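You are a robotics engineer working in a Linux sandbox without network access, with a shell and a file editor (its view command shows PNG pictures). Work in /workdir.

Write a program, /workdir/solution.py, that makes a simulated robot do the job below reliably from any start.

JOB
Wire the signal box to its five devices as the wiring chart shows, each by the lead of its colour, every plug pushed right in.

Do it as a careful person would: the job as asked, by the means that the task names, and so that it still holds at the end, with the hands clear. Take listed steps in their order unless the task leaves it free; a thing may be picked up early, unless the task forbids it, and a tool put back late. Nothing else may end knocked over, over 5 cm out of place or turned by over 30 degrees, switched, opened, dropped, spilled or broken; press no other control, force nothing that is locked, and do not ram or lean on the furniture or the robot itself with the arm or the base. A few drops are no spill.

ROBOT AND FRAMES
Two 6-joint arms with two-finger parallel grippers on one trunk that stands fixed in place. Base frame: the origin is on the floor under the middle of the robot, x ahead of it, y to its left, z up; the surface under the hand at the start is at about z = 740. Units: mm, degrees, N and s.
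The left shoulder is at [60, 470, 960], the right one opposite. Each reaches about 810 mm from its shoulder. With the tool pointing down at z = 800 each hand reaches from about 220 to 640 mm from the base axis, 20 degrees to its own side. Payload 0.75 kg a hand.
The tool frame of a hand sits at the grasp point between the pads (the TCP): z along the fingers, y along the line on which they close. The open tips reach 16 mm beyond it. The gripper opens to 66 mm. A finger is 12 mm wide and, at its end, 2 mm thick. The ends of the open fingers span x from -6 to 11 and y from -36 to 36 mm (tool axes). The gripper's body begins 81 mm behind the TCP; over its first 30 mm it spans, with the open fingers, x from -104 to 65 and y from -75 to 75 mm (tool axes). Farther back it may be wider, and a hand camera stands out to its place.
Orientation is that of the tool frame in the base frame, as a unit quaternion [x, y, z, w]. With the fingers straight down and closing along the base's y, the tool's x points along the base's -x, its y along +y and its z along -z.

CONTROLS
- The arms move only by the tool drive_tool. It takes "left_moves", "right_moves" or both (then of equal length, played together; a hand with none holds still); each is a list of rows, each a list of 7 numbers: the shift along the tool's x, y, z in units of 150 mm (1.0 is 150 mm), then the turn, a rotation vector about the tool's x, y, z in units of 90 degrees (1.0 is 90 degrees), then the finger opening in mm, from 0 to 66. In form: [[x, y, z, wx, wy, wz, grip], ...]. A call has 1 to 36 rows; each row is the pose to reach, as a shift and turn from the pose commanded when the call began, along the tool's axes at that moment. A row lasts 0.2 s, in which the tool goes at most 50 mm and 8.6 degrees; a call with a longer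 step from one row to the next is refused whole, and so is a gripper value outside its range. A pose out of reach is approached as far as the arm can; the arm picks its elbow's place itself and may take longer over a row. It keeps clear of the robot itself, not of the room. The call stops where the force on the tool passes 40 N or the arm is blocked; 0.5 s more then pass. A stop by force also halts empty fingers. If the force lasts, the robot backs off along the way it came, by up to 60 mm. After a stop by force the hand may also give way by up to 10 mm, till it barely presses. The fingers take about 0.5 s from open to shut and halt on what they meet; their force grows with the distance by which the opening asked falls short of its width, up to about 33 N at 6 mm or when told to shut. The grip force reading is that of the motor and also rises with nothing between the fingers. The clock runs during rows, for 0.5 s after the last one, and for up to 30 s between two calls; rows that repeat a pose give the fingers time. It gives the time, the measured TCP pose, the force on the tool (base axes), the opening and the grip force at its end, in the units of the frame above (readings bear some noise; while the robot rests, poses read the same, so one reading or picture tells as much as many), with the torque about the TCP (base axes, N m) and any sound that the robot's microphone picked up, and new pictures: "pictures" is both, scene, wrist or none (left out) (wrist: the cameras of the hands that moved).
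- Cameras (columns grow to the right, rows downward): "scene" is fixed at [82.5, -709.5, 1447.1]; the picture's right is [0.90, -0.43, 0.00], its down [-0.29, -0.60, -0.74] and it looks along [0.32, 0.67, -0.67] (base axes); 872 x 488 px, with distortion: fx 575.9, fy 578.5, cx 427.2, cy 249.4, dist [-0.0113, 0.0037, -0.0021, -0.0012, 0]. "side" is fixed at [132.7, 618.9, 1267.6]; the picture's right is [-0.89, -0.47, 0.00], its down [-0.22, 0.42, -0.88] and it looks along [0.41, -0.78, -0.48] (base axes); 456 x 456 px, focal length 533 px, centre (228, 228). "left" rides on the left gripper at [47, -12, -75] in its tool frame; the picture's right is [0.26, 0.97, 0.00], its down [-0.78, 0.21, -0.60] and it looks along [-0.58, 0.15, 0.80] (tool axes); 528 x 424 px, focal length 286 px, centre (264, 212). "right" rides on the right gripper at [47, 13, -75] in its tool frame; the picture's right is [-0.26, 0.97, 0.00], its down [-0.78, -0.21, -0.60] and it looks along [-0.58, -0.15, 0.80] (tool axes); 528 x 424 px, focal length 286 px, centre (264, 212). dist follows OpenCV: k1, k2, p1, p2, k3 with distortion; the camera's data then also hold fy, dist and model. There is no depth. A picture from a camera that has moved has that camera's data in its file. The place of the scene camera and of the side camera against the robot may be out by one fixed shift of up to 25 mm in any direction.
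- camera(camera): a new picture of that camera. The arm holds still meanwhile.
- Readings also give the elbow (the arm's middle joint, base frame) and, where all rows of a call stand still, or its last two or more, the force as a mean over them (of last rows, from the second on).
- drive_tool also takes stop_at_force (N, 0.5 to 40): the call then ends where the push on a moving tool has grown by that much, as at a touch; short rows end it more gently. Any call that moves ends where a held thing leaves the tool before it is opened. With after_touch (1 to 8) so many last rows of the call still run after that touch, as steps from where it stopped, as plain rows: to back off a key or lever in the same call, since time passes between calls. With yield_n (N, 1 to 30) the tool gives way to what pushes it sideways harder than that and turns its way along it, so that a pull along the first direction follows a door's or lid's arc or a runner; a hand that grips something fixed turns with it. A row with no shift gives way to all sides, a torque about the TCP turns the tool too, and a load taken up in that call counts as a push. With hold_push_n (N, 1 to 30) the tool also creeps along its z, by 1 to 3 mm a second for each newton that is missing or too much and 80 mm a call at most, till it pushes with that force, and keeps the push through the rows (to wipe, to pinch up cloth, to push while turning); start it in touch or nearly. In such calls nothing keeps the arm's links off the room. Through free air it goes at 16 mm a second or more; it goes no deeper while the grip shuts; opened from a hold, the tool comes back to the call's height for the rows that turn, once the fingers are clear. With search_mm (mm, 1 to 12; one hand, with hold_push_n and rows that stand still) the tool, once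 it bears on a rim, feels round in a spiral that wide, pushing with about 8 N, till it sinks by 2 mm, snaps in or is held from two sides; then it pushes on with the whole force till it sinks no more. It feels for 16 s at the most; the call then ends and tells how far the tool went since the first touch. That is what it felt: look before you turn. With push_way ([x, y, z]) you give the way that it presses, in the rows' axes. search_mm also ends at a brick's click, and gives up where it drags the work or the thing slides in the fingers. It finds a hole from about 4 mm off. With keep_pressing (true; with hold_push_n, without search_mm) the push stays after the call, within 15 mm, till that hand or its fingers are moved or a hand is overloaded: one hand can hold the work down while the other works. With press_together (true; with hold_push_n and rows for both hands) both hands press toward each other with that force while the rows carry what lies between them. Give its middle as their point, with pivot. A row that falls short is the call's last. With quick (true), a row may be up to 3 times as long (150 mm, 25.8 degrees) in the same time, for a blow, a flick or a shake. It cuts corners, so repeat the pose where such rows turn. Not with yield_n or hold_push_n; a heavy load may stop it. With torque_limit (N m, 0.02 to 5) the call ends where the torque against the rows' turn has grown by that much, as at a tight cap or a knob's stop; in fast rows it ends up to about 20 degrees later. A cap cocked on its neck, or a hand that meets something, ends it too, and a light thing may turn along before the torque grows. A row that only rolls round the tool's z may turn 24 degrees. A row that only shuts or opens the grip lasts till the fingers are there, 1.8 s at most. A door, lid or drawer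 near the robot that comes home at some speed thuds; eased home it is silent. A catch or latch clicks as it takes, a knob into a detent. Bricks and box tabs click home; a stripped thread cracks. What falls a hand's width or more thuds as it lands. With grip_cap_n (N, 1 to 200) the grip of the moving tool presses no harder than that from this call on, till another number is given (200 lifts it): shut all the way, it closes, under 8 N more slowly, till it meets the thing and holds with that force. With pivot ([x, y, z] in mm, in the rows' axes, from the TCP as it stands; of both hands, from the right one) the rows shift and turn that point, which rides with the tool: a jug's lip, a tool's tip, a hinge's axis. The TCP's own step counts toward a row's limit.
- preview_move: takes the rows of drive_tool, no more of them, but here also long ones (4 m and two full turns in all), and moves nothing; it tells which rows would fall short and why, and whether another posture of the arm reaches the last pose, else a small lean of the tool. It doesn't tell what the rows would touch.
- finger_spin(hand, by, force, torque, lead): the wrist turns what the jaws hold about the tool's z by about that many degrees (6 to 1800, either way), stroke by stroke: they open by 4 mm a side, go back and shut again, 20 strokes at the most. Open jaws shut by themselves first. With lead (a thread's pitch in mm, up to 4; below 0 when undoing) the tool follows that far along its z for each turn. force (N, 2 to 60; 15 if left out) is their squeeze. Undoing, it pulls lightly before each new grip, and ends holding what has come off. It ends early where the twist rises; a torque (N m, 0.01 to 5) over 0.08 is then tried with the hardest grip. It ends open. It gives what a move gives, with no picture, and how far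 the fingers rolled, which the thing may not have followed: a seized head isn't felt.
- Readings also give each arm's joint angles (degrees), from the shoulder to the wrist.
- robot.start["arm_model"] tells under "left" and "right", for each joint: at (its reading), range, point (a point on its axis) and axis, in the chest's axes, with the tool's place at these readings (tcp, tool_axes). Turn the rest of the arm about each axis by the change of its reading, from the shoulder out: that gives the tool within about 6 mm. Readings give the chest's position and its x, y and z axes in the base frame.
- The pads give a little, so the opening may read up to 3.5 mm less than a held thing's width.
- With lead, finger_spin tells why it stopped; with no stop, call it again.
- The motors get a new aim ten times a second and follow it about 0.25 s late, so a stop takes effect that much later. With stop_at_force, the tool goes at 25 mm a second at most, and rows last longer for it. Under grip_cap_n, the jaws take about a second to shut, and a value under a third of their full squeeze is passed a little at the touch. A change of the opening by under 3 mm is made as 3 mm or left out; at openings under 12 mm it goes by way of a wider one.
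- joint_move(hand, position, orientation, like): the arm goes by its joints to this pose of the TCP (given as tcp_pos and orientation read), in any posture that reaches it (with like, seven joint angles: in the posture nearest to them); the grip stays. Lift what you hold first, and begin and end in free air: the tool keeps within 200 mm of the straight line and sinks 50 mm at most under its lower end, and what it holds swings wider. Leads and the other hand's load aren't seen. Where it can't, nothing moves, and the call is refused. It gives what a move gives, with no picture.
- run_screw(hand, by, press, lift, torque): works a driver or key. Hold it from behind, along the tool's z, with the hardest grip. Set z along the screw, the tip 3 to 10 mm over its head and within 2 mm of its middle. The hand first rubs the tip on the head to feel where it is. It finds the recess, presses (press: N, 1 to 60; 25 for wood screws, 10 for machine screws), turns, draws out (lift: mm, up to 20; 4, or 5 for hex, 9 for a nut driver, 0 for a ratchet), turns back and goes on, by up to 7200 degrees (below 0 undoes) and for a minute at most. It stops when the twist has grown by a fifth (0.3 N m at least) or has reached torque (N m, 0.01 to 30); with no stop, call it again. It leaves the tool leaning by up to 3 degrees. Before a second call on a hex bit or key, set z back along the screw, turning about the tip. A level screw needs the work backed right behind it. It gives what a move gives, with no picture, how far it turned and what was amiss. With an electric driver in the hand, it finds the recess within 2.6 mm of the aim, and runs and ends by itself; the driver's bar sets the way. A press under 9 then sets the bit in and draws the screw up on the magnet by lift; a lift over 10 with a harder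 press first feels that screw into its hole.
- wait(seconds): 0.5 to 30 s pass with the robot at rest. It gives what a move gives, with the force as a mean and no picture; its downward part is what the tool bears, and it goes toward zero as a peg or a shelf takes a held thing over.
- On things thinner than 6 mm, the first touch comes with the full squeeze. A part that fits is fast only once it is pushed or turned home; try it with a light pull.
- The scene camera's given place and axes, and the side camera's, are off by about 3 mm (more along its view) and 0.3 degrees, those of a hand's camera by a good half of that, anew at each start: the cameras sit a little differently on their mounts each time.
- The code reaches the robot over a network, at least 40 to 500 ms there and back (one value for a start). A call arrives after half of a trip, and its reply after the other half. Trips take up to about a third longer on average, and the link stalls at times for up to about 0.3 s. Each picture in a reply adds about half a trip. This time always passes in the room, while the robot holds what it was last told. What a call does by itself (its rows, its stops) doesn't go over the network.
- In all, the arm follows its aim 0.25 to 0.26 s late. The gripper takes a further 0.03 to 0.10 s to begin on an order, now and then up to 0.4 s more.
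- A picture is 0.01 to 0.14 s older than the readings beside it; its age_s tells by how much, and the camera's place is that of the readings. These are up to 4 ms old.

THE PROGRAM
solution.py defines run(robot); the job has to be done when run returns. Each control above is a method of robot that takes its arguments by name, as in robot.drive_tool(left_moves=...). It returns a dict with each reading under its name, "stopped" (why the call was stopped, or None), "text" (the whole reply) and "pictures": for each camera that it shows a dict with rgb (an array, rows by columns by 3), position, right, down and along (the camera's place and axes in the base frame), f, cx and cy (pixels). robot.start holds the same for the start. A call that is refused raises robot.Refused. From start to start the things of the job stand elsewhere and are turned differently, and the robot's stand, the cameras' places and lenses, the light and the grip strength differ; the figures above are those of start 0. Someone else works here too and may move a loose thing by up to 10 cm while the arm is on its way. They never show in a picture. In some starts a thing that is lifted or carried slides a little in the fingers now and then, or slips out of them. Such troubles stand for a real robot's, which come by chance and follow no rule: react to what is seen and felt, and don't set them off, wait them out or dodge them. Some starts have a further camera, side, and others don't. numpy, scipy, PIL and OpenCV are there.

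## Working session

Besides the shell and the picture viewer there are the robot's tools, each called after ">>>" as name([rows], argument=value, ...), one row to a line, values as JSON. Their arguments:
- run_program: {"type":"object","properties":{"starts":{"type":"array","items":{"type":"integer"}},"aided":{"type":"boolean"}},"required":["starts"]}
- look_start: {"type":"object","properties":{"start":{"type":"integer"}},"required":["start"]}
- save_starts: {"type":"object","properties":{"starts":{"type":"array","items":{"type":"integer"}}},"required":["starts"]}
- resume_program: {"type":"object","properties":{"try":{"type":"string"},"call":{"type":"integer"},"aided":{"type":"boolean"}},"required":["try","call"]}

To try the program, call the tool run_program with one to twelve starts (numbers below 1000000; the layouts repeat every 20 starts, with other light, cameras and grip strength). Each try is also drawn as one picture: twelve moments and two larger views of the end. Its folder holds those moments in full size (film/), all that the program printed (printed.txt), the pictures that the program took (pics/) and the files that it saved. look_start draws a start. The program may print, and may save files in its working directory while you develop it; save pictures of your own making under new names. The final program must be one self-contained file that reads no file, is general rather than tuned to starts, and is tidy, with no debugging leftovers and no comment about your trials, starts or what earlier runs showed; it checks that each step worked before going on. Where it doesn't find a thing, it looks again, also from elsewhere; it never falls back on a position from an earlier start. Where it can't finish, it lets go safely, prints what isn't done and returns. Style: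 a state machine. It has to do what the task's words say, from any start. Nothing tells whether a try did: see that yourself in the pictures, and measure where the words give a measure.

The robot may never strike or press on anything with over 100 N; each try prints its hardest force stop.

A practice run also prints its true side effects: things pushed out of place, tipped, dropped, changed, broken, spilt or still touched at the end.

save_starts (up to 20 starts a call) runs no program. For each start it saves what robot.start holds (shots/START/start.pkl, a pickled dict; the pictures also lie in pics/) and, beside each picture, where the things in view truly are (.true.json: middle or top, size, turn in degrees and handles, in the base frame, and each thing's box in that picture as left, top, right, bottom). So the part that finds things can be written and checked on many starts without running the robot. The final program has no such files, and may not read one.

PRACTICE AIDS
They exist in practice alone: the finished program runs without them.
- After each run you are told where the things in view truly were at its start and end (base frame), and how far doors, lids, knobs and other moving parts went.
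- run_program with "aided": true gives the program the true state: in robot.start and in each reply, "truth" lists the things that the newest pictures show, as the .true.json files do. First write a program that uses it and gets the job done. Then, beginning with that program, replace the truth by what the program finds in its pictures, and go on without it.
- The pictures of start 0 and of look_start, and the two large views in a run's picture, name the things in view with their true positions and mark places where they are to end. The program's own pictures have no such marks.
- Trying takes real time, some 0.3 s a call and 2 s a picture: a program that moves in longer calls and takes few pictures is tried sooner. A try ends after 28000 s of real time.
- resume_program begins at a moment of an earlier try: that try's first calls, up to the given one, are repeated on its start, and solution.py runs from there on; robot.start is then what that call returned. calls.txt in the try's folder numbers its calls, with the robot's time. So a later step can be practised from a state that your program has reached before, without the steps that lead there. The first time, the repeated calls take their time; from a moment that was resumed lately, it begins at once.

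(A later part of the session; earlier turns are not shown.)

```bash
cd /workdir && cat src/d_chart.py; for f in a2.py a3.py a5.py a6.py show.py tr.py ev.py jump.py aims.py off.py; do echo "#### $f"; cat $f; done; ls runs | tail -40
```

```text
# ------------------------------------------------------------------ the chart

def read_chart(view, face, votes):
    """Reads what stands at the two ends of each coloured line; keeps the best match of each pair in votes."""
    middle = np.array([face + 210, view.t[1], TABLE + 160])
    down = turn(Y * 30) @ -Z
    gray = view.flatten(view.gray, middle, -Y, down, 900, 500)
    paper = .6 * np.percentile(view.gray, 95)
    for colour in HUES:
        tint = view.flatten(view.tint[colour], middle, -Y, down, 900, 500)
        count, labels, boxes, _ = cv2.connectedComponentsWithStats(np.uint8(tint > .4))
        for label in (k for k in range(1, count) if boxes[k, 2] > 110 and boxes[k, 3] < .5 * boxes[k, 2]):
            rows, columns = np.nonzero(labels == label)
            slope = np.degrees(np.arctan(np.polyfit(columns, rows, 1)[0]))
            for names, end, middle_at, width in ((PORTS, columns.min(), -29, 60), (DEVICES, columns.max(), 58, 150)):
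                at = float(end), float(rows[np.abs(columns - end) < 6].mean())
                M = cv2.getRotationMatrix2D(at, slope, 1)
                M[:, 2] += np.array([width / 2 - middle_at, 24]) - at
                field = cv2.warpAffine(gray, M, (width, 48))
                for name in names if np.median(field) > paper else ():
                    votes[colour, name] = max(votes.get((colour, name), 0), text_match(field, name.center(3)))


def text_match(field, text):
    best = 0
    for height in np.geomspace(15, 30, 11):
        for stretch in (.92, 1, 1.08):
            ink = cv2.GaussianBlur(lettering(text, height, stretch * height / CAP * text_width(text), 1.), (0, 0), 1)
            if ink.shape[1] < field.shape[1]:
                best = max(best, likeness(field, -ink).max())
    return best


def wiring_from(votes):
    """Each colour's port and device, or None while the chart is not read beyond doubt."""
    wiring = {colour: [] for colour in HUES}
    for names in (PORTS, DEVICES):
        table = np.array([[votes.get((colour, name), 0) for name in names] for colour in HUES])
        rows, columns = linear_sum_assignment(-table)
        if table[rows, columns].min() < .78 or (table.argmax(1) != columns).any():
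            return None
        for colour, column in zip(HUES, columns):
            wiring[colour].append(names[column])
    return wiring


#### a2.py
from off import *
import pickle,re
cv2.setNumThreads(1)
A=[a for a in pickle.load(open('aims.pkl','rb')) if a['true']]
def setup(a):
    arm=FakeArm(a['start'],a['side']);arm.errors[:]=a['t']['errors']
    arm.read(a['r0']);o=View(arm,a['r0']['pictures'][a['side']]);arm.read(a['r']);v=View(arm,a['r']['pictures'][a['side']]);v.keep_common(o)
    m=re.search(r'held \[(.*?)\] \[(.*?)\]',a['line']);mid,tv=[np.array(g.split(),float) for g in m.groups()]
    old=Plug(a['col'],mid,hand_axes(0,a['tilt']).T@turn(tv)).carried(v.hand,v.hand_axes)
    flat=Plug(a['col'],np.zeros(3),np.eye(3));nom=flat.within(*grasp_pose(flat,a['tilt'])).carried(v.hand,v.hand_axes)
    return v,old,nom
def pitch(p): return 90+np.degrees(np.arcsin(p.axes[2,0]))
#### a3.py
from a2 import *
SH=dict(r=4.5,b0=5,b1=3.3,bl=-32.5,roi=26,half=8.,last=2.5)
for x in sys.argv[1:]:
    k,v=x.split('=');SH[k]=float(v)
PARTS=(rounded_box(-22.5,SH['last'],SH['half'],SH['r']),cone((-22,SH['b0']),(SH['bl'],SH['b1'])))
CAB=cone((0,2.25),(-30,2.25))
def sc(P,plug,bend):
    mask=P.outline(plug,PARTS+(CAB@turn(np.r_[0,bend]).T+X*SH['bl'],))
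    return cv2.mean(P.g2,mask)[0]*cv2.countNonZero(mask)/9
def profile(v,old,nom,pitches):
    P=Patch(v,old,covered=0);yy,xx=np.indices(P.gain.shape)
    P.g2=P.gain*np.float32(np.hypot(yy-135,xx-135)<3*SH['roi'])
    sp=np.array([4,2,3,4,20,25]);st=np.array([.3,.4,.4,.5,.5,.4]);out={}
    base=Plug(old.colour,old.along(BODY_MIDDLE)-BODY_MIDDLE*nom.axes[:,0],nom.axes)
    def pl(x,p): c=x*sp;return base.moved(np.r_[c[:3],0,-p,c[3]]),c[4:]
    for seq in pitches:
        x=out[0][1] if 0 in out else np.zeros(6)
        for p in seq:
            for size in ((1,.5) if not out else (.6,)):
                r=minimize(lambda x:x@x-sc(P,*pl(x,p)),x,method='Nelder-Mead',options={'initial_simplex':x+np.r_[[0*x],size*np.diag(st)],'xatol':.02,'fatol':.2,'maxfev':200});x=r.x
            out[p]=(-r.fun,x,pl(x,p))
    return P,out
def f(a):
    v,old,nom=setup(a);t=time.time()
    P,out=profile(v,old,nom,([0,3,6,9,12,15,18,21],[-3,-6,-9,-12,-15,-18,-21,-24]))
    ps=sorted(out);s=np.array([out[p][0] for p in ps]);b=ps[s.argmax()]
    return a['run'][4:],a['i'],a['true']['tilt']-pitch(nom),b,s-s.max(),time.time()-t,out[b][2]
if __name__=='__main__':
    from multiprocessing import Pool
    B=[a for k,a in enumerate(A) if abs(a['true']['tilt']-90)>2 or k%5==0]
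    with Pool(2) as p: R=p.map(f,B)
    pickle.dump(R,open('a3.pkl','wb'))
    for r in sorted(R,key=lambda r:r[2]): print('%-8s %3d true %5.1f est %3d'%r[:4],' '.join('%3d'%x for x in r[4]))
    e=np.array([r[3]-r[2] for r in R]);print('mean',e.mean(),'sd',e.std(),'time',np.mean([r[5] for r in R]))
#### a5.py
from a2 import *
from a3 import profile
import a3
SH=dict(r=4.4,b0=5,b1=3.0,bl=-33,roi=26,half=8.,last=2.6,c=1.9)
for x in sys.argv[1:]:
    k,v=x.split('=');SH[k]=float(v)
a3.SH=SH;a3.PARTS=(rounded_box(-22.5,SH['last'],SH['half'],SH['r']),cone((-22,SH['b0']),(SH['bl'],SH['b1'])));a3.CAB=cone((0,SH['c']),(-30,SH['c']))
def f(a):
    v,old,nom=setup(a)
    P,out=profile(v,old,nom,([0,3,6,9,12,15,18,21],[-3,-6,-9,-12,-15,-18,-21,-24]))
    ps=sorted(out);s=np.array([out[p][0] for p in ps])
    tips=np.array([out[p][2][0].along(PLUG_TIP)-old.along(PLUG_TIP) for p in ps])
    e=None
    if 'snap True' in a['next'][1] and ' push' in a['next'][1]:
        e=-(np.array(re.search(r'tip \[(.*?)\]',a['next'][1]).group(1).split(),float)-[11.3,0,0])
    return dict(run=a['run'][4:],i=a['i'],true=a['true']['tilt']-pitch(nom),ps=np.array(ps),s=s-s.max(),tips=tips,e=e,yaw=[out[p][1][3]*4 for p in ps])
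if __name__=='__main__':
    from multiprocessing import Pool
    with Pool(2) as p: R=p.map(f,A)
    pickle.dump(R,open('a5.pkl','wb'))
#### a6.py
import pickle,numpy as np
np.set_printoptions(precision=1,suppress=True,linewidth=200)
R=pickle.load(open('a5.pkl','rb'));t=np.array([r['true'] for r in R])
def est(r,T,w,sd=1.5):
    ps=r['ps'];pr=w+np.exp(-(ps/sd)**2/2);p=np.exp(r['s']/T)*pr;p/=p.sum();return p@ps,p@r['tips']
for T in (.3,.6,1):
  for w in (100,.3,.1,.03):
    E=[est(r,T,w) for r in R];e=np.array([x[0] for x in E])-t;nom=np.abs(t)<3
    te=np.array([x[1]-r['e'] for x,r in zip(E,R) if r['e'] is not None])
    print(T,w,'nominal %.1f %.1f'%(e[nom].mean(),e[nom].std()),'neg %.1f %.1f'%(e[t<-3].mean(),e[t<-3].std()),'pos %.1f %.1f'%(e[t>3].mean(),e[t>3].std()),'tip',te.mean(0),np.round(te.std(0),2).tolist())
te=np.array([-r['e'] for r in R if r['e'] is not None]);print('old',te.mean(0),np.round(te.std(0),2).tolist())
for r in sorted(R,key=lambda r:r['true']):
    if abs(r['true'])>3: print(r['run'],r['i'],'%.1f %.1f'%(r['true'],est(r,.6,100)[0]),est(r,.6,100)[1],r['e'])
#### show.py
import sys
from geo import *
L=load(sys.argv[1]); ims=[]
crop=None;k=1;n=3
for a in sorted(sys.argv[2:],key=lambda a:"=" not in a):
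    if a.startswith('c='): crop=[int(x) for x in a[2:].split(',')];continue
    if a.startswith('k='): k=float(a[2:]);continue
    if a.startswith('n='): n=int(a[2:]);continue
    i,_,cam=a.partition(':');P=L[int(i)][2]['pictures']
    cam=cam or [c for c in P if c in('left','right')][0]
    im=P[cam]['rgb']
    if cam in('left','right'): im=im[::-1,::-1]
    if crop: im=im[crop[1]:crop[3],crop[0]:crop[2]]
    ims.append(lab(up(im,k) if k!=1 else im,a))
save('z',grid(ims,n))
#### tr.py
import pickle,sys,numpy as np
np.set_printoptions(precision=1,suppress=True,linewidth=220,sign=' ')
T=pickle.load(open('runs/%s/trace.pkl'%sys.argv[1],'rb'))
R=[tuple(map(int,a.split('-'))) for a in sys.argv[2:]]
for t in T:
    if any(a<=t['n']<=b for a,b in R): print(t['n'],'p',t['p'],'e',t['e'],'er',t['er'],'F',t['F'],'pr',None if t['press'] is None else round(float(np.linalg.norm(t['press']))),'tip',t['tip'],'w',t['w'],'S' if t['snap'] else '')
#### ev.py
"""events from the truth of an aided run: seated plugs that leave their place"""
import sys
from geo import *
def plugs(r): 
    o={}
    for x in r.get('truth',[]):
        if x['name'].endswith('plug'): o.setdefault(x['name'][:-5],[]).append(x['centre'])
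    return o
for run in sys.argv[1:]:
    L=load(run);seat={}
    for i,(n,kw,r) in enumerate(L):
        for c,P in plugs(r).items():
            now={int(round(p[1]/5)*5) for p in P if p[0]>=531.5 and 779<p[2]<786}
            if len(P)==2:
                for y in seat.get(c,set())-now: print(run,i,c,y,'LEFT',P)
                seat[c]=now
            else: seat[c]=seat.get(c,set())|now
#### jump.py
"""plugs that move a lot between two replies while no hand holds anything"""
import sys
from geo import *
for run in sys.argv[1:]:
    L=load(run);last={};li={}
    for i,(n,kw,r) in enumerate(L):
        o={}
        for x in r.get('truth',[]):
            if x['name'].endswith('plug'): o.setdefault(x['name'][:-5],[]).append(x['centre'])
        w=min(r['left_gripper_width'],r['right_gripper_width'])
        w0=min(L[i-1][2]['left_gripper_width'],L[i-1][2]['right_gripper_width']) if i else 66
        for c,P in o.items():
            P=np.array(P)
            if len(P)==2:
                if c in last and li[c]==i-1:
                    d=np.linalg.norm(P-last[c],axis=1)
                    if d.max()>25 and w>22 and w0>22: print(run,i,c,last[c].astype(int).tolist(),'->',P.astype(int).tolist(),'tcp',np.int32(r['left_tcp_pos']),np.int32(r['right_tcp_pos']))
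                last[c]=P;li[c]=i
#### aims.py
"""collect every aim: views, estimate, truth, outcome"""
import sys,re,pickle,glob,os
from geo import *
out=[]
for d in sorted(glob.glob('runs/01[3-9]_*')+glob.glob('runs/02*')):
    if not os.path.exists(d+'/trace.pkl'): continue
    run=d[5:]
    f=open(d+'/log.pkl','rb');L=[]
    try:
        while 1:L.append(pickle.load(f))
    except EOFError: pass
    T={t['n']:t for t in pickle.load(open(d+'/trace.pkl','rb'))}
    S=open(d+'/states.txt').read().split('\n');col=None;gi=None
    for k,l in enumerate(S):
        m=re.search(r'approach .*> plan  (\w+)->(\w+)',l)
        if m: col,sock=m.groups(); ai=int(l.split()[0])
        m=re.search(r'plan .*tilt (\S+) where (\S+) roll (\S+)',l)
        if m: tilt,roll=float(m.group(1)),float(m.group(3))
        m=re.match(r' *(\d+) (.) grasp .* w (\S+)',l)
        if m: gi=int(m.group(1));w=float(m.group(3))
        m=re.match(r' *(\d+) (.) aim ',l)
        if m:
            i=int(m.group(1));side={'l':'left','r':'right'}[m.group(2)]
            def tp(j):
                r=L[j][2];P=[x for x in r.get('truth',[]) if x['name']==col+' plug']
                return min(P,key=lambda x:np.linalg.norm(np.array(x['centre'])-r[side+'_tcp_pos'])) if P else None
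            keep=lambda j:{k:v for k,v in L[j][2].items() if k not in('truth','text')}
            out.append(dict(run=run,i=i,gi=gi,ai=ai,col=col,sock=sock,tilt=tilt,roll=roll,w=w,side=side,line=l,next=S[k+1:k+4],true=tp(i),true0=tp(ai),trueg=tp(gi),trueg0=tp(gi-1),r=keep(i),r0=keep(i-1),ra=keep(ai),t=T[i],start={k:v for k,v in L[0][2].items() if k not in('pictures','truth')}))
pickle.dump(out,open('aims.pkl','wb'));print(len(out))
#### off.py
"""offline helpers"""
import sys,glob,time
import geo
from geo import load,save,grid,up,lab
src=''.join(open(f).read() for f in sorted(glob.glob('/workdir/src/*.py')))
exec(compile(src,'sol','exec'))
np.set_printoptions(precision=2,suppress=True,linewidth=220,sign=' ')
import __main__
class FakeArm:
    def __init__(s,start,side):
        s.side=side;s.chain=Chain(start,side);s.errors=np.zeros(15)
        s.joint_error,s.mount_error,s.aim_error,s.stand_error=np.split(s.errors,[6,9,12])
    def read(s,r):
        q=np.array(r[s.side+'_joint angles'])[Chain.JOINTS]
        s.q=s.chain.inverse(np.array(r[s.side+'_tcp_pos']),from_quaternion(r[s.side+'_orientation']),q)
def views_of(L):
    arms={s:FakeArm(L[0][2],s) for s in('left','right')};V={}
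    for i,(n,kw,r) in enumerate(L):
        if 'left_tcp_pos' in r:
            for a in arms.values(): a.read(r)
        for c in r.get('pictures',{}):
            if c in arms and i: V[i]=View(arms[c],r['pictures'][c]);V[i].truth=r.get('truth',[]);V[i].i=i
    return arms,V
003_start0
004_start0
005_start0
005_start16
005_start3
005_start9
006_start0
007_start0
008_start0
009_start0
009_start1
009_start14
010_start1
010_start14
011_start0
011_start1
011_start14
012_start0
012_start1
012_start14
013_start0
013_start1
013_start14
013_start4
013_start5
013_start8
014_start10
014_start11
014_start2
014_start3
014_start6
014_start7
014_start9
015_start12
015_start13
015_start15
015_start16
015_start17
015_start18
015_start19
```

```bash
cd /workdir && cat runs/014_start6/states.txt | cut -c1-170 | grep -v "^ *gap" | awk '{print}' | head -230 | grep -E "approach|plan|grasp|TROUBLE|END|search|peer|aim" | cut -c1-150
```

```text
 10 r choose    0c  0.0s > peer  red->4 [ 389 -328] 20 own 0.59 UNSURE pinch [ 0  0  0  0]
 12 r peer      2c  1.3s > choose  
 12 r choose    0c  0.1s > approach  blue->AIR [ 433 -285] -8 own 0.87 pinch [ 0  0  0  0]
 13 r approach  1c  0.6s > plan  blue->AIR [ 432 -284] -7 own 0.98 pinch [ 0  0  0  0]
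 13 r plan      0c  0.0s > grasp  tilt 20 where -9.5 roll 0.0
 22 r grasp     9c  0.1s > carry  w 14.8
 23 r carry     1c  0.0s > aim  
 25 r aim       2c  0.2s > feel  hole [ 0.3  0.4] held [-9.9  0.4 14.6] [ 0.  -1.9  1.2]
 37 r choose    0c  0.1s > approach  orange->LAMP [ 436 -103] -24 own 0.93 pinch [ 0  0  0  0]
 38 r approach  1c  0.6s > plan  orange->LAMP [ 439 -106] -24 own 0.99 pinch [ 0  0  0  0]
 38 r plan      0c  0.0s > grasp  tilt 20 where -9.5 roll 0.0
 47 r grasp     9c  0.1s > carry  w 14.8
 48 r carry     1c  0.0s > aim  
 50 r aim       2c  0.2s > feel  hole [ 0.1  0. ] held [-10.3   0.2  14.5] [-0.  -0.8  0.2]
 61 r choose    0c  0.1s > approach  orange->5 [466 -45] -24 own 0.99 pinch [ 0  0  0  0]
 62 r approach  1c  0.8s > choose  
 62 r choose    0c  0.1s > approach  orange->5 [457 -72] 61 own 0.97 pinch [ 0  0  0  1]
 63 r approach  1c  0.6s > plan  orange->5 [456 -70] 61 own 0.99 pinch [ 0  0  0  0]
 63 r plan      0c  0.0s > grasp  tilt 20 where -9.5 roll 0.0
 72 r grasp     9c  0.1s > carry  w 14.8
 73 r carry     1c  0.0s > aim  
 75 r aim       2c  0.2s > feel  hole [ 0.1  0.1] held [-12.1  -0.2  15.1] [ 0.  -1.5 -0.2]
 87 r choose    0c  0.1s > approach  yellow->3 [ 471    6] -19 own 0.95 pinch [ 0  0  0  0]
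 89 l approach  2c  0.5s > plan  yellow->3 [ 472    5] -18 own 0.98 pinch [ 0  0  0  0]
 89 l plan      0c  0.4s > grasp  tilt 20 where -9.5 spot [440. -40.] -34
 98 l grasp     9c  0.1s > lay_down  w 14.8
106 l choose    0c  0.1s > approach  yellow->3 [440 -40] -35 own 0.99 pinch [ 0  0  0  0]
108 r approach  2c  0.4s > plan  yellow->3 [440 -41] -35 own 0.99 pinch [ 0  0  0  0]
108 r plan      0c  0.0s > grasp  tilt 20 where -9.5 roll 0.0
117 r grasp     9c  0.0s > carry  w 14.8
118 r carry     1c  0.0s > aim  
120 r aim       2c  0.2s > feel  hole [-0.1 -0.1] held [-6.1 -0.5 18.4] [-0.  -1.4 -0.8]
134 r choose    0c  0.0s > approach  green->1 [ 445  146] -27 own 0.95 pinch [ 0  0  0  0]
136 l approach  2c  0.4s > plan  green->1 [ 446  143] -27 own 0.95 pinch [ 0  0  0  0]
136 l plan      0c  0.0s > grasp  tilt 20 where -9.5 roll -20.0
145 l grasp     9c  0.1s > carry  w 15.2
146 l carry     1c  0.0s > aim  
148 l aim       2c  0.2s > feel  hole [ 0.1 -0.1] held [-12.7   0.8  14.5] [-0.  -0.9  1.1]
161 l choose    0c  0.0s > approach  yellow->DOOR [ 493   68] 28 own 0.99 pinch [ 0  0  0  0]
162 l approach  1c  0.4s > plan  yellow->DOOR [ 493   68] 28 own 0.98 pinch [ 0  0  0  0]
162 l plan      0c  0.0s > grasp  tilt 20 where -9.5 roll -0.0
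171 l grasp     9c  0.1s > carry  w 14.8
172 l carry     1c  0.0s > aim  
174 l aim       2c  0.2s > feel  hole [ 0.1  0.1] held [-11.7   0.1  17. ] [-0.  -0.9  0.2]
186 l choose    0c  0.0s > approach  green->CHUCK [ 478  200] 46 own 0.86 pinch [ 0  0  0  0]
187 l approach  1c  0.3s > plan  green->CHUCK [ 478  201] 47 own 0.95 pinch [ 0  0  0  0]
187 l plan      0c  0.0s > grasp  tilt 20 where -9.5 roll -0.0
196 l grasp     9c  0.0s > carry  w 14.8
197 l carry     1c  0.0s > aim  
199 l aim       2c  0.3s > feel  hole [-0.1 -0. ] held [-10.4   0.9  14.5] [-0.  -1.2  1.9]
211 l choose    0c  0.0s > approach  blue->2 [ 443 -220] 3 own 0.95 pinch [ 0  0  0  0]
213 r approach  2c  0.2s > plan  blue->2 [ 442 -218] 3 own 0.63 CROSSED pinch [  0  72   0  85]
213 r plan      0c  0.0s > grasp  tilt 20 where -9.5 spot [ 430. -180.] 17
224 r grasp    11c  0.1s > lay_down  w 14.8
232 r choose    0c  0.0s > approach  red->STOP [ 411 -393] 18 own 0.98 pinch [ 0  0  0  0]
233 r approach  1c  0.3s > plan  red->STOP [ 410 -392] 18 own 0.97 pinch [ 0  0  0  0]
233 r plan      0c  0.0s > grasp  tilt 13 where -9.5 roll 20.0
242 r grasp     9c  0.0s > carry  w 14.8
243 r carry     1c  0.0s > aim  
245 r aim       2c  0.2s > feel  hole [ 0.  -0.2] held [-9.1  0.2 12.8] [ 0.   0.1  1.9]
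287 r feel     42c  0.3s > aim  tip [ 1.1 -1.8 -2.8] F [-6.4 -1.2 -6.2] snap False
290 r aim       3c  0.3s > feel  hole [-0.1 -0. ] held [-8.7  0.6 12.7] [-0.   0.8  1.2]
302 r choose    0c  0.0s > approach  blue->2 [ 424 -193] 20 own 0.99 pinch [  65   76   37  115]
303 r approach  1c  0.2s > plan  blue->2 [ 424 -192] 20 own 0.99 pinch [ 56  65  22  63]
303 r plan      0c  0.0s > grasp  tilt 20 where 7.5 spot [ 450. -230.] 7
311 r grasp     8c  0.1s > let_go  w 16.8
315 r choose    0c  0.0s > approach  blue->2 [ 425 -199] 22 own 0.99 pinch [ 67  59  39  28]
316 r approach  1c  0.3s > plan  blue->2 [ 425 -198] 23 own 0.99 pinch [ 61  60  25  66]
316 r plan      0c  0.0s > grasp  tilt 20 where 7.5 spot [ 430. -240.] 9
325 r grasp     9c  0.1s > lay_down  w 17.2
333 r choose    0c  0.0s > approach  blue->2 [ 438 -231] 18 own 0.92 CROSSED pinch [ 39  51  56   0]
334 r approach  1c  0.4s > plan  blue->2 [ 438 -231] 18 own 0.96 pinch [ 56  52  60  24]
334 r plan      0c  0.0s > grasp  tilt 20 where -9.5 roll 0.0
345 grasp TROUBLE Trouble('the plug has slipped out')
350 r choose    0c  0.0s > approach  blue->2 [ 412 -228] 26 own 0.98 pinch [ 67  69  58  70]
351 r approach  1c  0.3s > plan  blue->2 [ 412 -228] 27 own 0.99 pinch [ 61  62  59  63]
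351 r plan      0c  0.0s > grasp  tilt 20 where -9.5 roll 0.0
362 r grasp    11c  0.1s > carry  w 14.8
363 r carry     1c  0.0s > aim  
365 r aim       2c  0.4s > put_aside  hole [ 0.1 -0.1] held [-17.1   0.4  16.9] [ 0.  -3.3  1.6]
375 r choose    0c  0.0s > approach  red->4 [ 390 -318] 57 own 0.97 pinch [  0  65   0  15]
376 r approach  1c  0.3s > plan  red->4 [ 390 -316] 57 own 0.97 pinch [  0   3   0  58]
376 r plan      0c  0.0s > grasp  tilt 20 where -9.5 roll 0.0
385 r grasp     9c  0.1s > carry  w 14.8
386 r carry     1c  0.0s > aim  
388 r aim       2c  0.3s > feel  hole [ 0.   0.1] held [-10.   -0.1  16.1] [-0.  -0.6  1. ]
401 r choose    0c  0.0s > approach  blue->2 [460 -99] 33 own 0.82 CROSSED pinch [ 28   0  32   0]
402 r approach  1c  0.4s > plan  blue->2 [461 -98] 35 own 0.98 CROSSED pinch [  0   0  34   0]
402 r plan      0c  0.0s > grasp  tilt 20 where -9.5 roll 0.0
413 r grasp    11c  0.1s > carry  w 14.8
414 r carry     1c  0.0s > aim  
416 r aim       2c  0.3s > feel  hole [-0. -0.] held [-10.7   0.1  15.9] [-0.  -0.8  0.5]
432 r choose    0c  0.0s > search  5
434 r search    2c  0.6s > choose  
434 r choose    0c  0.0s > approach  orange->5 [ 456 -190] 52 own 0.78 CROSSED pinch [  0  70  16  91]
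435 r approach  1c  0.3s > plan  orange->5 [ 457 -188] 51 own 0.99 pinch [ 58  14  60  10]
435 r plan      0c  0.0s > grasp  tilt 20 where -45.0 spot [ 420. -160.] 34
446 r grasp    11c  0.1s > lay_down  w 3.5
454 r choose    0c  0.0s > approach  orange->5 [ 448 -190] 32 own 0.96 CROSSED pinch [ 56  28  28   3]
455 r approach  1c  0.2s > plan  orange->5 [ 448 -190] 30 own 0.99 pinch [ 61  18  57   7]
455 r plan      0c  0.0s > grasp  tilt 20 where -31.0 spot [ 440. -140.] 34
466 r grasp    11c  0.1s > lay_down  w 2.0
474 r choose    0c  0.0s > approach  orange->5 [ 448 -144] 26 own 0.94 pinch [ 10   0   0   0]
475 r approach  1c  0.3s > plan  orange->5 [ 448 -143] 29 own 0.96 pinch [ 8  0  0  0]
475 r plan      0c  0.0s > grasp  tilt 20 where 7.5 spot [390. -90.] 34
483 r grasp     8c  0.1s > let_go  w 19.5
487 r choose    0c  0.0s > approach  orange->5 [ 446 -144] 27 own 0.97 pinch [ 9  0  0  0]
488 r approach  1c  0.4s > plan  orange->5 [ 448 -143] 29 own 0.95 pinch [ 8  0  0  0]
488 r plan      0c  0.0s > grasp  tilt 20 where -9.5 roll 0.0
496 r grasp     8c  0.1s > let_go  w 21.1
500 r choose    0c  0.0s > approach  orange->5 [ 448 -145] 27 own 0.96 pinch [  9   0   0  10]
501 r approach  1c  0.3s > plan  orange->5 [ 449 -145] 27 own 0.95 pinch [ 11   0   0   0]
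501 r plan      0c  0.0s > grasp  tilt 20 where -9.5 roll 0.0
509 r grasp     8c  0.0s > let_go  w 21.1
513 r choose    0c  0.0s > approach  orange->5 [ 448 -145] 27 own 0.96 pinch [  8   0   0  10]
514 r approach  1c  0.2s > plan  orange->5 [ 449 -145] 27 own 0.95 pinch [  9   0   0  10]
514 r plan      0c  0.0s > grasp  tilt 20 where -9.5 roll 0.0
522 r grasp     8c  0.0s > let_go  w 20.7
526 r choose    0c  0.0s > approach  orange->5 [ 449 -146] 27 own 0.95 pinch [ 9  0  0  0]
527 r approach  1c  0.3s > plan  orange->5 [ 449 -145] 28 own 0.95 pinch [ 9  0  0  0]
527 r plan      0c  0.0s > grasp  tilt 20 where -9.5 roll 0.0
535 r grasp     8c  0.0s > let_go  w 20.7
539 r choose    0c  0.0s > approach  orange->5 [ 449 -146] 27 own 0.96 pinch [ 8  0  0  9]
540 r approach  1c  0.4s > plan  orange->5 [ 450 -145] 27 own 0.95 pinch [ 9  0  0  0]
540 r plan      0c  0.0s > grasp  tilt 20 where -9.5 roll 0.0
548 r grasp     8c  0.0s > let_go  w 21.1
552 r choose    0c  0.0s > approach  orange->5 [ 449 -146] 29 own 0.95 pinch [ 8  0  0  6]
553 r approach  1c  0.3s > plan  orange->5 [ 451 -145] 28 own 0.95 pinch [ 11   0   0   0]
553 r plan      0c  0.0s > grasp  tilt 20 where -9.5 roll 0.0
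561 r grasp     8c  0.1s > let_go  w 21.1
565 r choose    0c  0.0s > approach  orange->5 [ 450 -146] 39 own 0.95 pinch [ 1  0  0  4]
566 r approach  1c  0.3s > plan  orange->5 [ 451 -145] 33 own 0.93 pinch [ 9  0  0  1]
566 r plan      0c  0.0s > grasp  tilt 20 where -9.5 roll 0.0
574 r grasp     8c  0.1s > let_go  w 19.9
578 r choose    0c  0.0s > approach  orange->5 [ 451 -147] 41 own 0.95 pinch [  0   0   0  20]
579 r approach  1c  0.3s > plan  orange->5 [ 452 -146] 37 own 0.94 pinch [ 8  0  0  0]
579 r plan      0c  0.0s > grasp  tilt 20 where -9.5 roll 0.0
590 r grasp    11c  0.1s > carry  w 14.8
591 r carry     1c  0.0s > aim  
593 r aim       2c  0.3s > feel  hole [ 0.1  0.1] held [-14.6   0.3  14.6] [ 0.2 -2.5 12.8]
END ['1', '2', '3', '4', 'AIR', 'CHUCK', 'DOOR', 'LAMP', 'STOP']
```

View /workdir/start0/pics/000_scene.png

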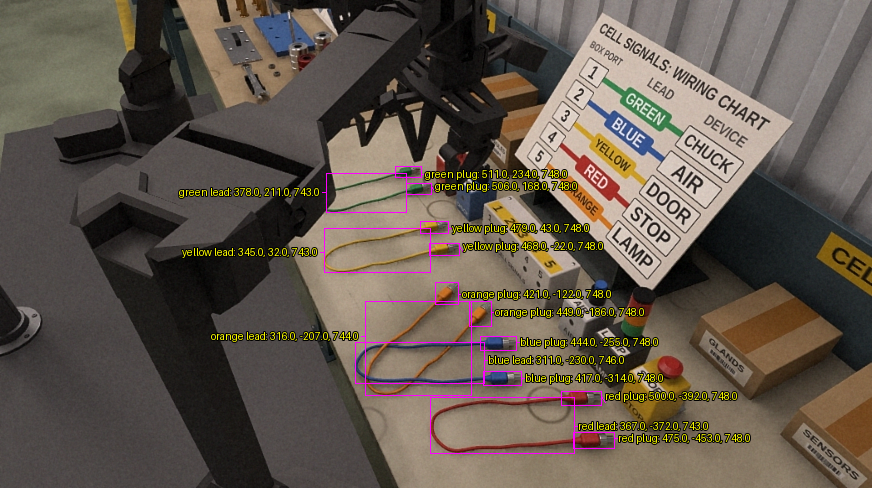

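```bash
cd /workdir && python ev.py 014_start6 015_start18 015_start19; python show.py 014_start6 303 316 334 351 402 435 455 475 501 n=3
```

```text
014_start6 345 orange -200 LEFT [[470.0, -224.0, 761.0], [533.0, -365.0, 782.0]]
014_start6 450 red -440 LEFT [[533.0, -160.0, 781.0], [533.0, -437.0, 782.0]]
014_start6 453 red -435 LEFT [[533.0, -161.0, 781.0], [532.0, -439.0, 782.0]]
```

View /workdir/v/z.png

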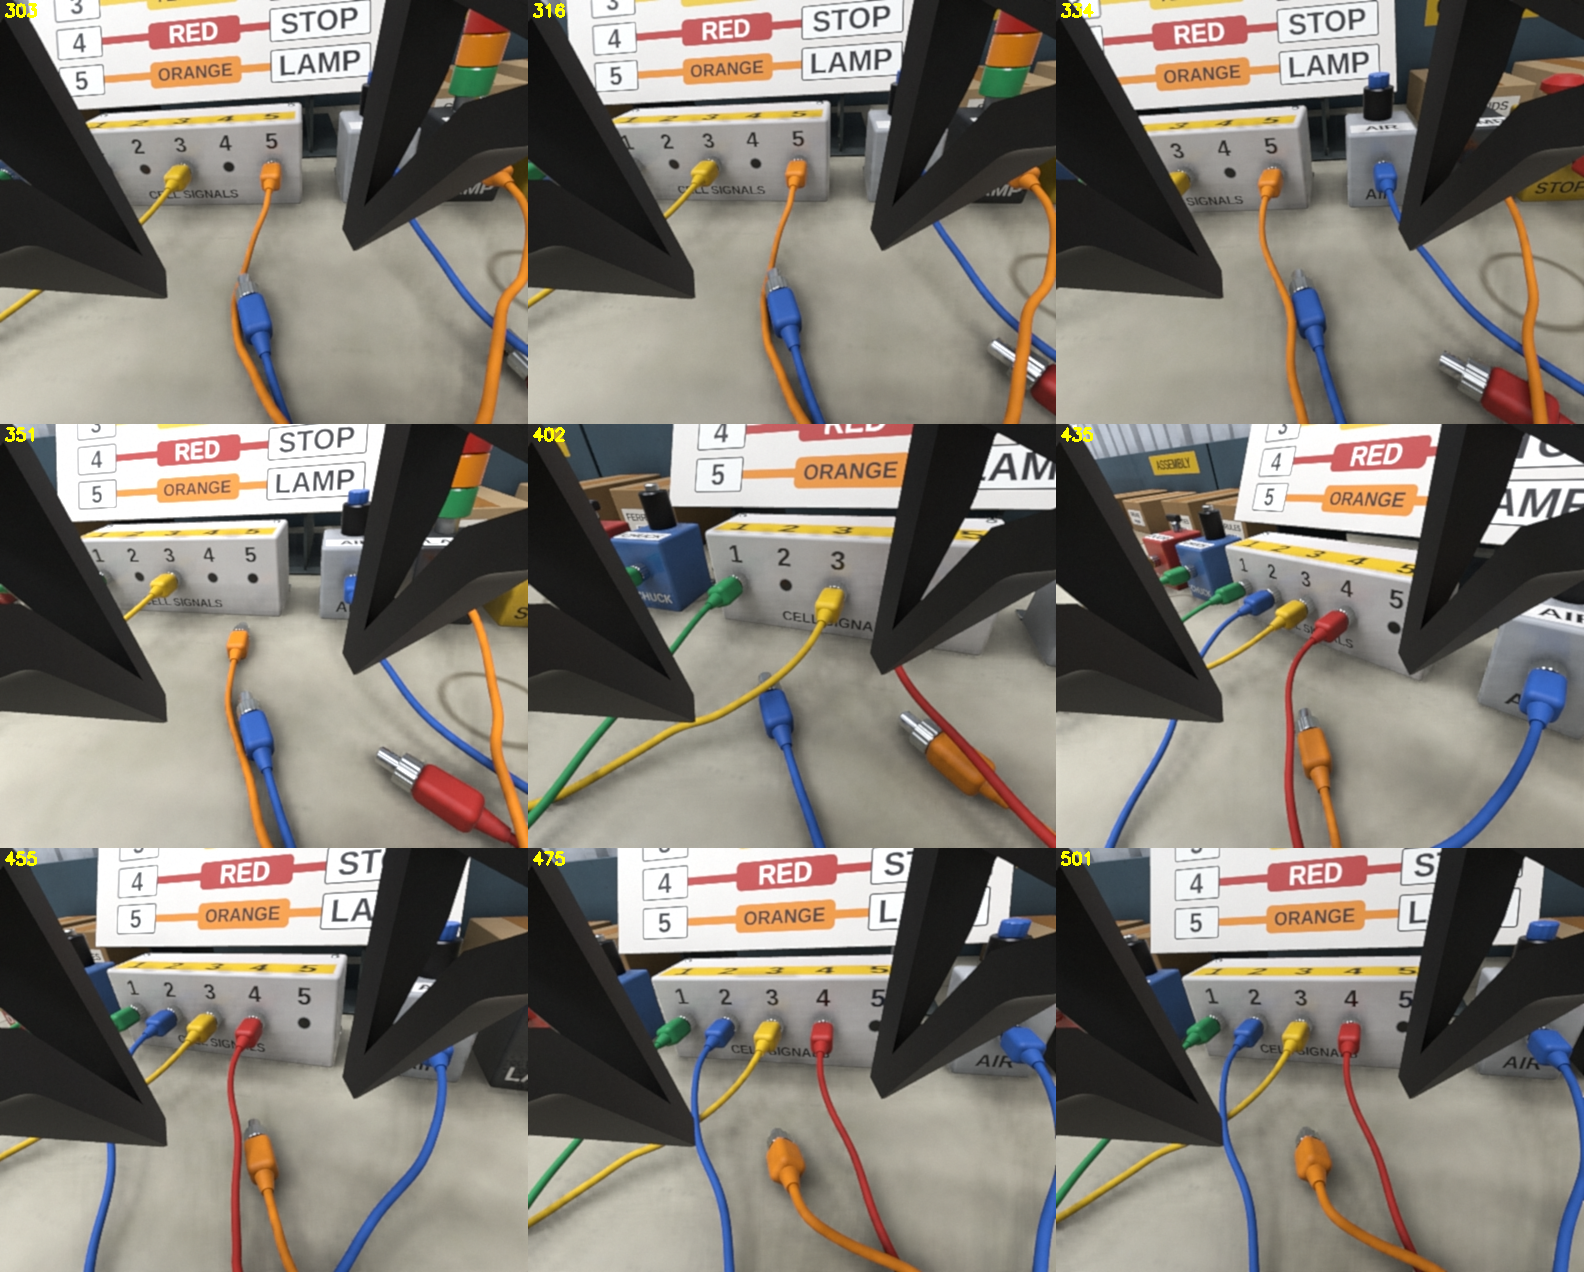

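```bash
cd /workdir && python tr.py 014_start6 335-346 304-312 317-326| cut -c1-150; grep -v -E "choose.*approach|carry  " runs/015_start18/states.txt | cut -c1-140 | awk 'NR>60' | head -120
```

```text
304 p [ 413.5 -197.   800.8] e [ 0.  -1.9 -4.9] er [-0.8  0.7 -0.8] F [-4.3 -3.3  2.4] pr None tip [-99.6 253.    6.9] w 25.7 S
305 p [ 419.  -195.   784.8] e [-0.5 -0.5 -0.4] er [-0.4  0.   0.1] F [-4.4 -3.6  2.2] pr None tip [-94.8 257.   -4.2] w 25.7 S
306 p [ 422.2 -193.8  775.4] e [ 0.  -0.3 -0.3] er [-0.3  0.2  0.1] F [-6.3 -4.2  2.3] pr None tip [-91.1 258.3 -13.5] w 25.7 S
307 p [ 426.7 -192.2  762.3] e [ 0.1 -0.  -0.2] er [-0.3  0.2  0.2] F [-3.8 -4.3  2.5] pr None tip [-86.6 260.4 -26.6] w 25.7 S
308 p [ 428.  -191.7  758.5] e [-1.3 -0.8  1.4] er [-0.7  0.2  0.2] F [-13.7 -10.6  14.9] pr 4 tip [-86.6 260.  -28.8] w 25.4 S
317 p [ 414.8 -203.3  800.8] e [-0.2 -0.8 -1.5] er [-0.7  0.1 -0.6] F [-5.  -3.3  1.7] pr None tip [-112.7  242.6    4. ] w 26.1 
318 p [ 420.1 -201.1  784.8] e [ 0.1 -0.5 -0.2] er [-0.7  0.1 -0.4] F [-4.4 -2.9  2.6] pr None tip [-107.   245.2  -10.7] w 26.1 
319 p [ 423.3 -199.8  775.4] e [ 1.2  0.3  0.2] er [-0.6  0.1 -0.2] F [-4.5 -3.2  2.6] pr None tip [-102.8  247.4  -19.7] w 26.1 
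320 p [ 427.7 -197.9  762.3] e [-0.8 -0.2 -0.1] er [-0.5  0.2 -0.1] F [-4.9 -2.8  3.3] pr None tip [-100.4  248.8  -33.2] w 26.1 
321 p [ 429.  -197.4  758.5] e [-1.3 -0.9  1.4] er [-0.7  0.1  0.1] F [-12.7  -7.4  15.4] pr 4 tip [-99.7 248.6 -35.4] w 25.7 
325 p [ 406.8 -205.7  827.3] e [ 5.8  0.2  4.2] er [ 0.1 -1.  -0.3] F [13.3  4.1 -7.1] pr None tip [-115.   241.    36.4] w 17.2 
326 p [ 433.2 -239.5  826.3] e [-4.1  2.  -3.4] er [-0.7  0.4  0.5] F [-6.1 -2.2  1. ] pr None tip [-97.6 204.7  27.5] w 16.8 
335 p [ 410.9 -240.5  800.8] e [-0.5  0.4 -1.5] er [-0.3  0.1  0. ] F [-4.1 -2.3  2.2] pr None tip [-116.9  205.1    3.9] w 26.1 
336 p [ 416.5 -238.8  784.8] e [ 0.5 -0.1 -0.4] er [-0.4  0.3  0.3] F [-3.4 -1.8  3.2] pr None tip [-110.4  206.5  -10.9] w 26.1 
337 p [ 419.7 -237.7  775.4] e [-0.2  0.1  0.1] er [-0.3  0.3  0.2] F [-3.8 -3.5  3.5] pr None tip [-107.8  207.7  -19.9] w 26.1 
338 p [ 424.3 -236.2  762.3] e [-0.1  0.3 -0.1] er [-0.4  0.  -0.1] F [-3.8 -2.8  3.2] pr None tip [-103.1  209.2  -33.1] w 26.1 
339 p [ 425.6 -235.8  758.5] e [-1.3 -0.6  1.3] er [-0.6 -0.1  0.2] F [-12.6  -7.5  17. ] pr 4 tip [-103.   208.7  -35.5] w 25.7 
343 p [ 424.3 -236.3  764.8] e [ 2.   1.1  2.8] er [ 0.3 -0.4 -0.2] F [ 3.   1.2 -5.7] pr None tip [-83.8 215.3 -27. ] w 15.2 
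344 p [ 395.8 -245.4  764.8] e [  9.1   4.4  10.5] er [ 1.2 -1.5  0. ] F [13.3  5.9 -1.9] pr None tip [-105.1  209.7  -18.3] w 3.1 
345 p [ 380.3 -248.8  840.4] e [-4.2  0.1 -3.7] er [-0.5  0.4  0.4] F [ 4.9  4.4 -4.1] pr None tip [-134.   202.2   42.7] w 3.1 
345 l approach  1c  0.3s > plan  green->CHUCK [ 429  128] 47 own 0.96 pinch [ 0  0  0  0]
345 l plan      0c  0.0s > grasp  tilt 20 where -9.5 roll -0.0
357 l aim       2c  0.3s > feel  hole [ 0.3  0.2] held [-12.6   1.5  17.4] [ 0.  -1.7  1.3]
363 l feel      6c  0.0s > push  tip [ 7.2  0.7 -0.4] F [-12.9   4.6  -1.5] snap False
368 l push      5c  0.0s > release  tip [13.4  0.8 -0.2] F [-27.2   4.   -1.7] snap True
      gap CHUCK -2.1
372 l release   4c  0.4s > choose  
374 r approach  2c  0.3s > plan  yellow->DOOR [ 511    3] 31 own 0.99 pinch [  0   0   0  20]
374 r plan      0c  5.0s > grasp  tilt 24 where 7.5 spot [370. -90.] -34
383 r grasp     9c  0.1s > lay_down  w 15.0
387 r lay_down  4c  0.0s > let_go  
391 r let_go    4c  0.6s > choose  
393 l approach  2c  0.6s > plan  yellow->DOOR [385 -97] -32 own 1.00 pinch [ 17  13   8  67]
393 l plan      0c  0.0s > grasp  tilt 20 where -31.0 spot [400. -20.] -5
403 l grasp    10c 104.6s > lay_down  w 1.6
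407 l lay_down  4c  0.0s > let_go  
411 l let_go    4c  0.3s > choose  
412 l approach  1c  0.4s > plan  yellow->DOOR [380 -41] -23 own 0.97 pinch [   2   93    0  107]
412 l plan      0c  0.0s > grasp  tilt 20 where -9.5 roll -0.0
424 l aim       2c  0.3s > feel  hole [ 0.1  0.1] held [-13.1   1.2  18.4] [-0.  -2.  -4.9]
429 l feel      5c  0.0s > push  tip [ 6.7  2.6  1.3] F [-7.6  3.8  1.1] snap False
435 l push      6c  0.0s > release  tip [ 11.2   0.1   3.6] F [-33.9   2.1   7.4] snap False
      gap DOOR None
439 l release   4c  0.3s > choose  
441 r approach  2c  0.4s > plan  blue->2 [ 514 -245] 6 own 0.98 pinch [ 0  0  0  0]
441 r plan      0c  0.0s > grasp  tilt 20 where -45.0 spot [ 430. -180.] 34
452 r grasp    11c  0.1s > lay_down  w 2.4
456 r lay_down  4c  0.0s > let_go  
460 r let_go    4c  0.4s > choose  
461 r approach  1c  0.6s > plan  blue->2 [ 431 -178] 41 own 0.99 pinch [ 0  0  0  0]
461 r plan      0c  0.0s > grasp  tilt 20 where -9.5 roll 0.0
473 r aim       2c  0.3s > feel  hole [-0.  -0.1] held [-12.8   0.8  13.8] [-0.  -0.4  0.5]
479 r feel      6c  0.1s > push  tip [ 5.7  0.9  0.3] F [-16.   -5.9   0.5] snap False
481 r push      2c  0.0s > release  tip [ 10.6   0.8   0.4] F [-17.   -5.   -1.1] snap True
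      gap 2 -0.6
485 r release   4c  0.3s > choose  
486 r approach  1c  0.3s > choose  
487 r approach  1c  0.4s > plan  red->4 [ 449 -238] 40 own 0.97 pinch [ 0  0  0  0]
487 r plan      0c  0.0s > grasp  tilt 20 where -9.5 roll 0.0
499 r aim       2c  0.3s > feel  hole [-0.  0.] held [-11.1   0.3  13.2] [ 0.  -1.4  0.8]
510 r feel     11c  0.1s > push  tip [ 4.8  0.3 -0.2] F [-11.3  -5.    0.4] snap False
512 r push      2c  0.0s > release  tip [ 10.6   0.5   0. ] F [-16.7  -3.   -2.4] snap True
      gap 4 -0.5
516 r release   4c  0.4s > choose  
518 l approach  2c  0.4s > choose  
518 l choose    0c  0.0s > peer  yellow->DOOR [ 468  106] -143 own 0.46 UNSURE pinch [  8   5  48   7]
520 l peer      2c  0.7s > choose  
520 l choose    0c  0.0s > search  DOOR
525 l search    5c  1.0s > choose  
526 l approach  1c  0.3s > plan  yellow->DOOR [ 485  112] -17 own 0.96 pinch [ 37   5   1  20]
526 l plan      0c  0.0s > grasp  tilt 20 where -45.0 spot [ 450.  160.] -1
536 l grasp    10c  0.1s > lay_down  w 1.2
540 l lay_down  4c  0.0s > let_go  
544 l let_go    4c  0.3s > choose  
545 l approach  1c  0.4s > plan  yellow->DOOR [ 451  135] -0 own 0.97 pinch [ 39   9   1  26]
545 l plan      0c  0.0s > grasp  tilt 20 where -9.5 roll -0.0
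553 l grasp     8c  0.0s > let_go  w 20.0
557 l let_go    4c  0.3s > choose  
558 l approach  1c  0.3s > plan  yellow->DOOR [ 451  133] 1 own 0.95 pinch [ 40   3   1  16]
558 l plan      0c  0.0s > grasp  tilt 20 where -9.5 roll -0.0
566 l grasp     8c  0.0s > let_go  w 20.0
570 l let_go    4c  0.3s > choose  
571 l approach  1c  0.2s > plan  yellow->DOOR [ 453  133] -1 own 0.96 pinch [ 39   3   0  18]
571 l plan      0c  0.0s > grasp  tilt 20 where -9.5 roll -0.0
579 l grasp     8c  0.0s > let_go  w 20.0
583 l let_go    4c  0.3s > choose  
584 l approach  1c  0.4s > plan  yellow->DOOR [ 453  132] -1 own 0.95 pinch [ 41   2   1  25]
584 l plan      0c  0.0s > grasp  tilt 20 where -9.5 roll -0.0
592 l grasp     8c  0.0s > let_go  w 19.8
596 l let_go    4c  0.3s > choose  
597 l approach  1c  0.3s > plan  yellow->DOOR [ 454  132] -1 own 0.95 pinch [ 41   2   1  32]
597 l plan      0c  0.0s > grasp  tilt 20 where -9.5 roll -0.0
605 l grasp     8c  0.0s > let_go  w 19.8
609 l let_go    4c  0.3s > choose  
610 l approach  1c  0.3s > plan  yellow->DOOR [ 455  130] -1 own 0.95 pinch [ 38   3   1  16]
610 l plan      0c  0.0s > grasp  tilt 20 where -9.5 roll -0.0
618 l grasp     8c  0.0s > let_go  w 20.0
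622 l let_go    4c  0.3s > choose  
622 l choose    0c  0.0s > peer  yellow->DOOR [ 454  130] -1 own 0.96 UNSURE pinch [ 42   3   1  15]
624 l peer      2c  0.6s > choose  
624 l choose    0c  0.0s > search  DOOR
625 l search    1c  0.3s > choose  
626 l approach  1c  0.2s > plan  yellow->DOOR [ 456  129] 4 own 0.95 pinch [ 35   0   0   3]
626 l plan      0c  0.0s > grasp  tilt 20 where -9.5 roll -0.0
634 l grasp     8c  0.0s > let_go  w 20.6
638 l let_go    4c  0.4s > choose  
639 l approach  1c  0.3s > plan  yellow->DOOR [ 455  126] -3 own 0.96 pinch [ 38   4   0  11]
639 l plan      0c  0.0s > grasp  tilt 20 where -9.5 roll -0.0
647 l grasp     8c  0.0s > let_go  w 20.0
651 l let_go    4c  0.3s > choose  
652 l approach  1c  0.3s > plan  yellow->DOOR [ 457  125] -5 own 0.95 pinch [ 41   3   1  27]
652 l plan      0c  0.0s > grasp  tilt 20 where -9.5 roll -0.0
660 l grasp     8c  0.1s > let_go  w 20.2
664 l let_go    4c  0.3s > choose  
664 l choose    0c  0.0s > inspect  
      gap CHUCK -1.1
      gap 1 -0.6
      gap 2 -0.5
      gap 3 1.1
669 r inspect   5c  1.4s > regrasp  
676 r regrasp   7c  0.0s > push  w 14.8
682 r push      6c  0.0s > release  tip [10.7 -0.3  0.8] F [-31.   -2.7  -7.4] snap False
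      gap 3 -1.1
686 r release   4c  0.3s > choose  
686 r choose    0c  0.0s > inspect  
      gap STOP -0.3
      gap LAMP -0.8
      gap AIR 0.6
      gap 5 0.3
      gap 4 -0.2
      gap 3 -0.9
      gap 2 -0.6
      gap 1 -1.0
      gap CHUCK -1.0
696 l inspect  10c  2.9s > None  
END ['1', '2', '3', '4', '5', 'AIR', 'CHUCK', 'LAMP', 'STOP']
```

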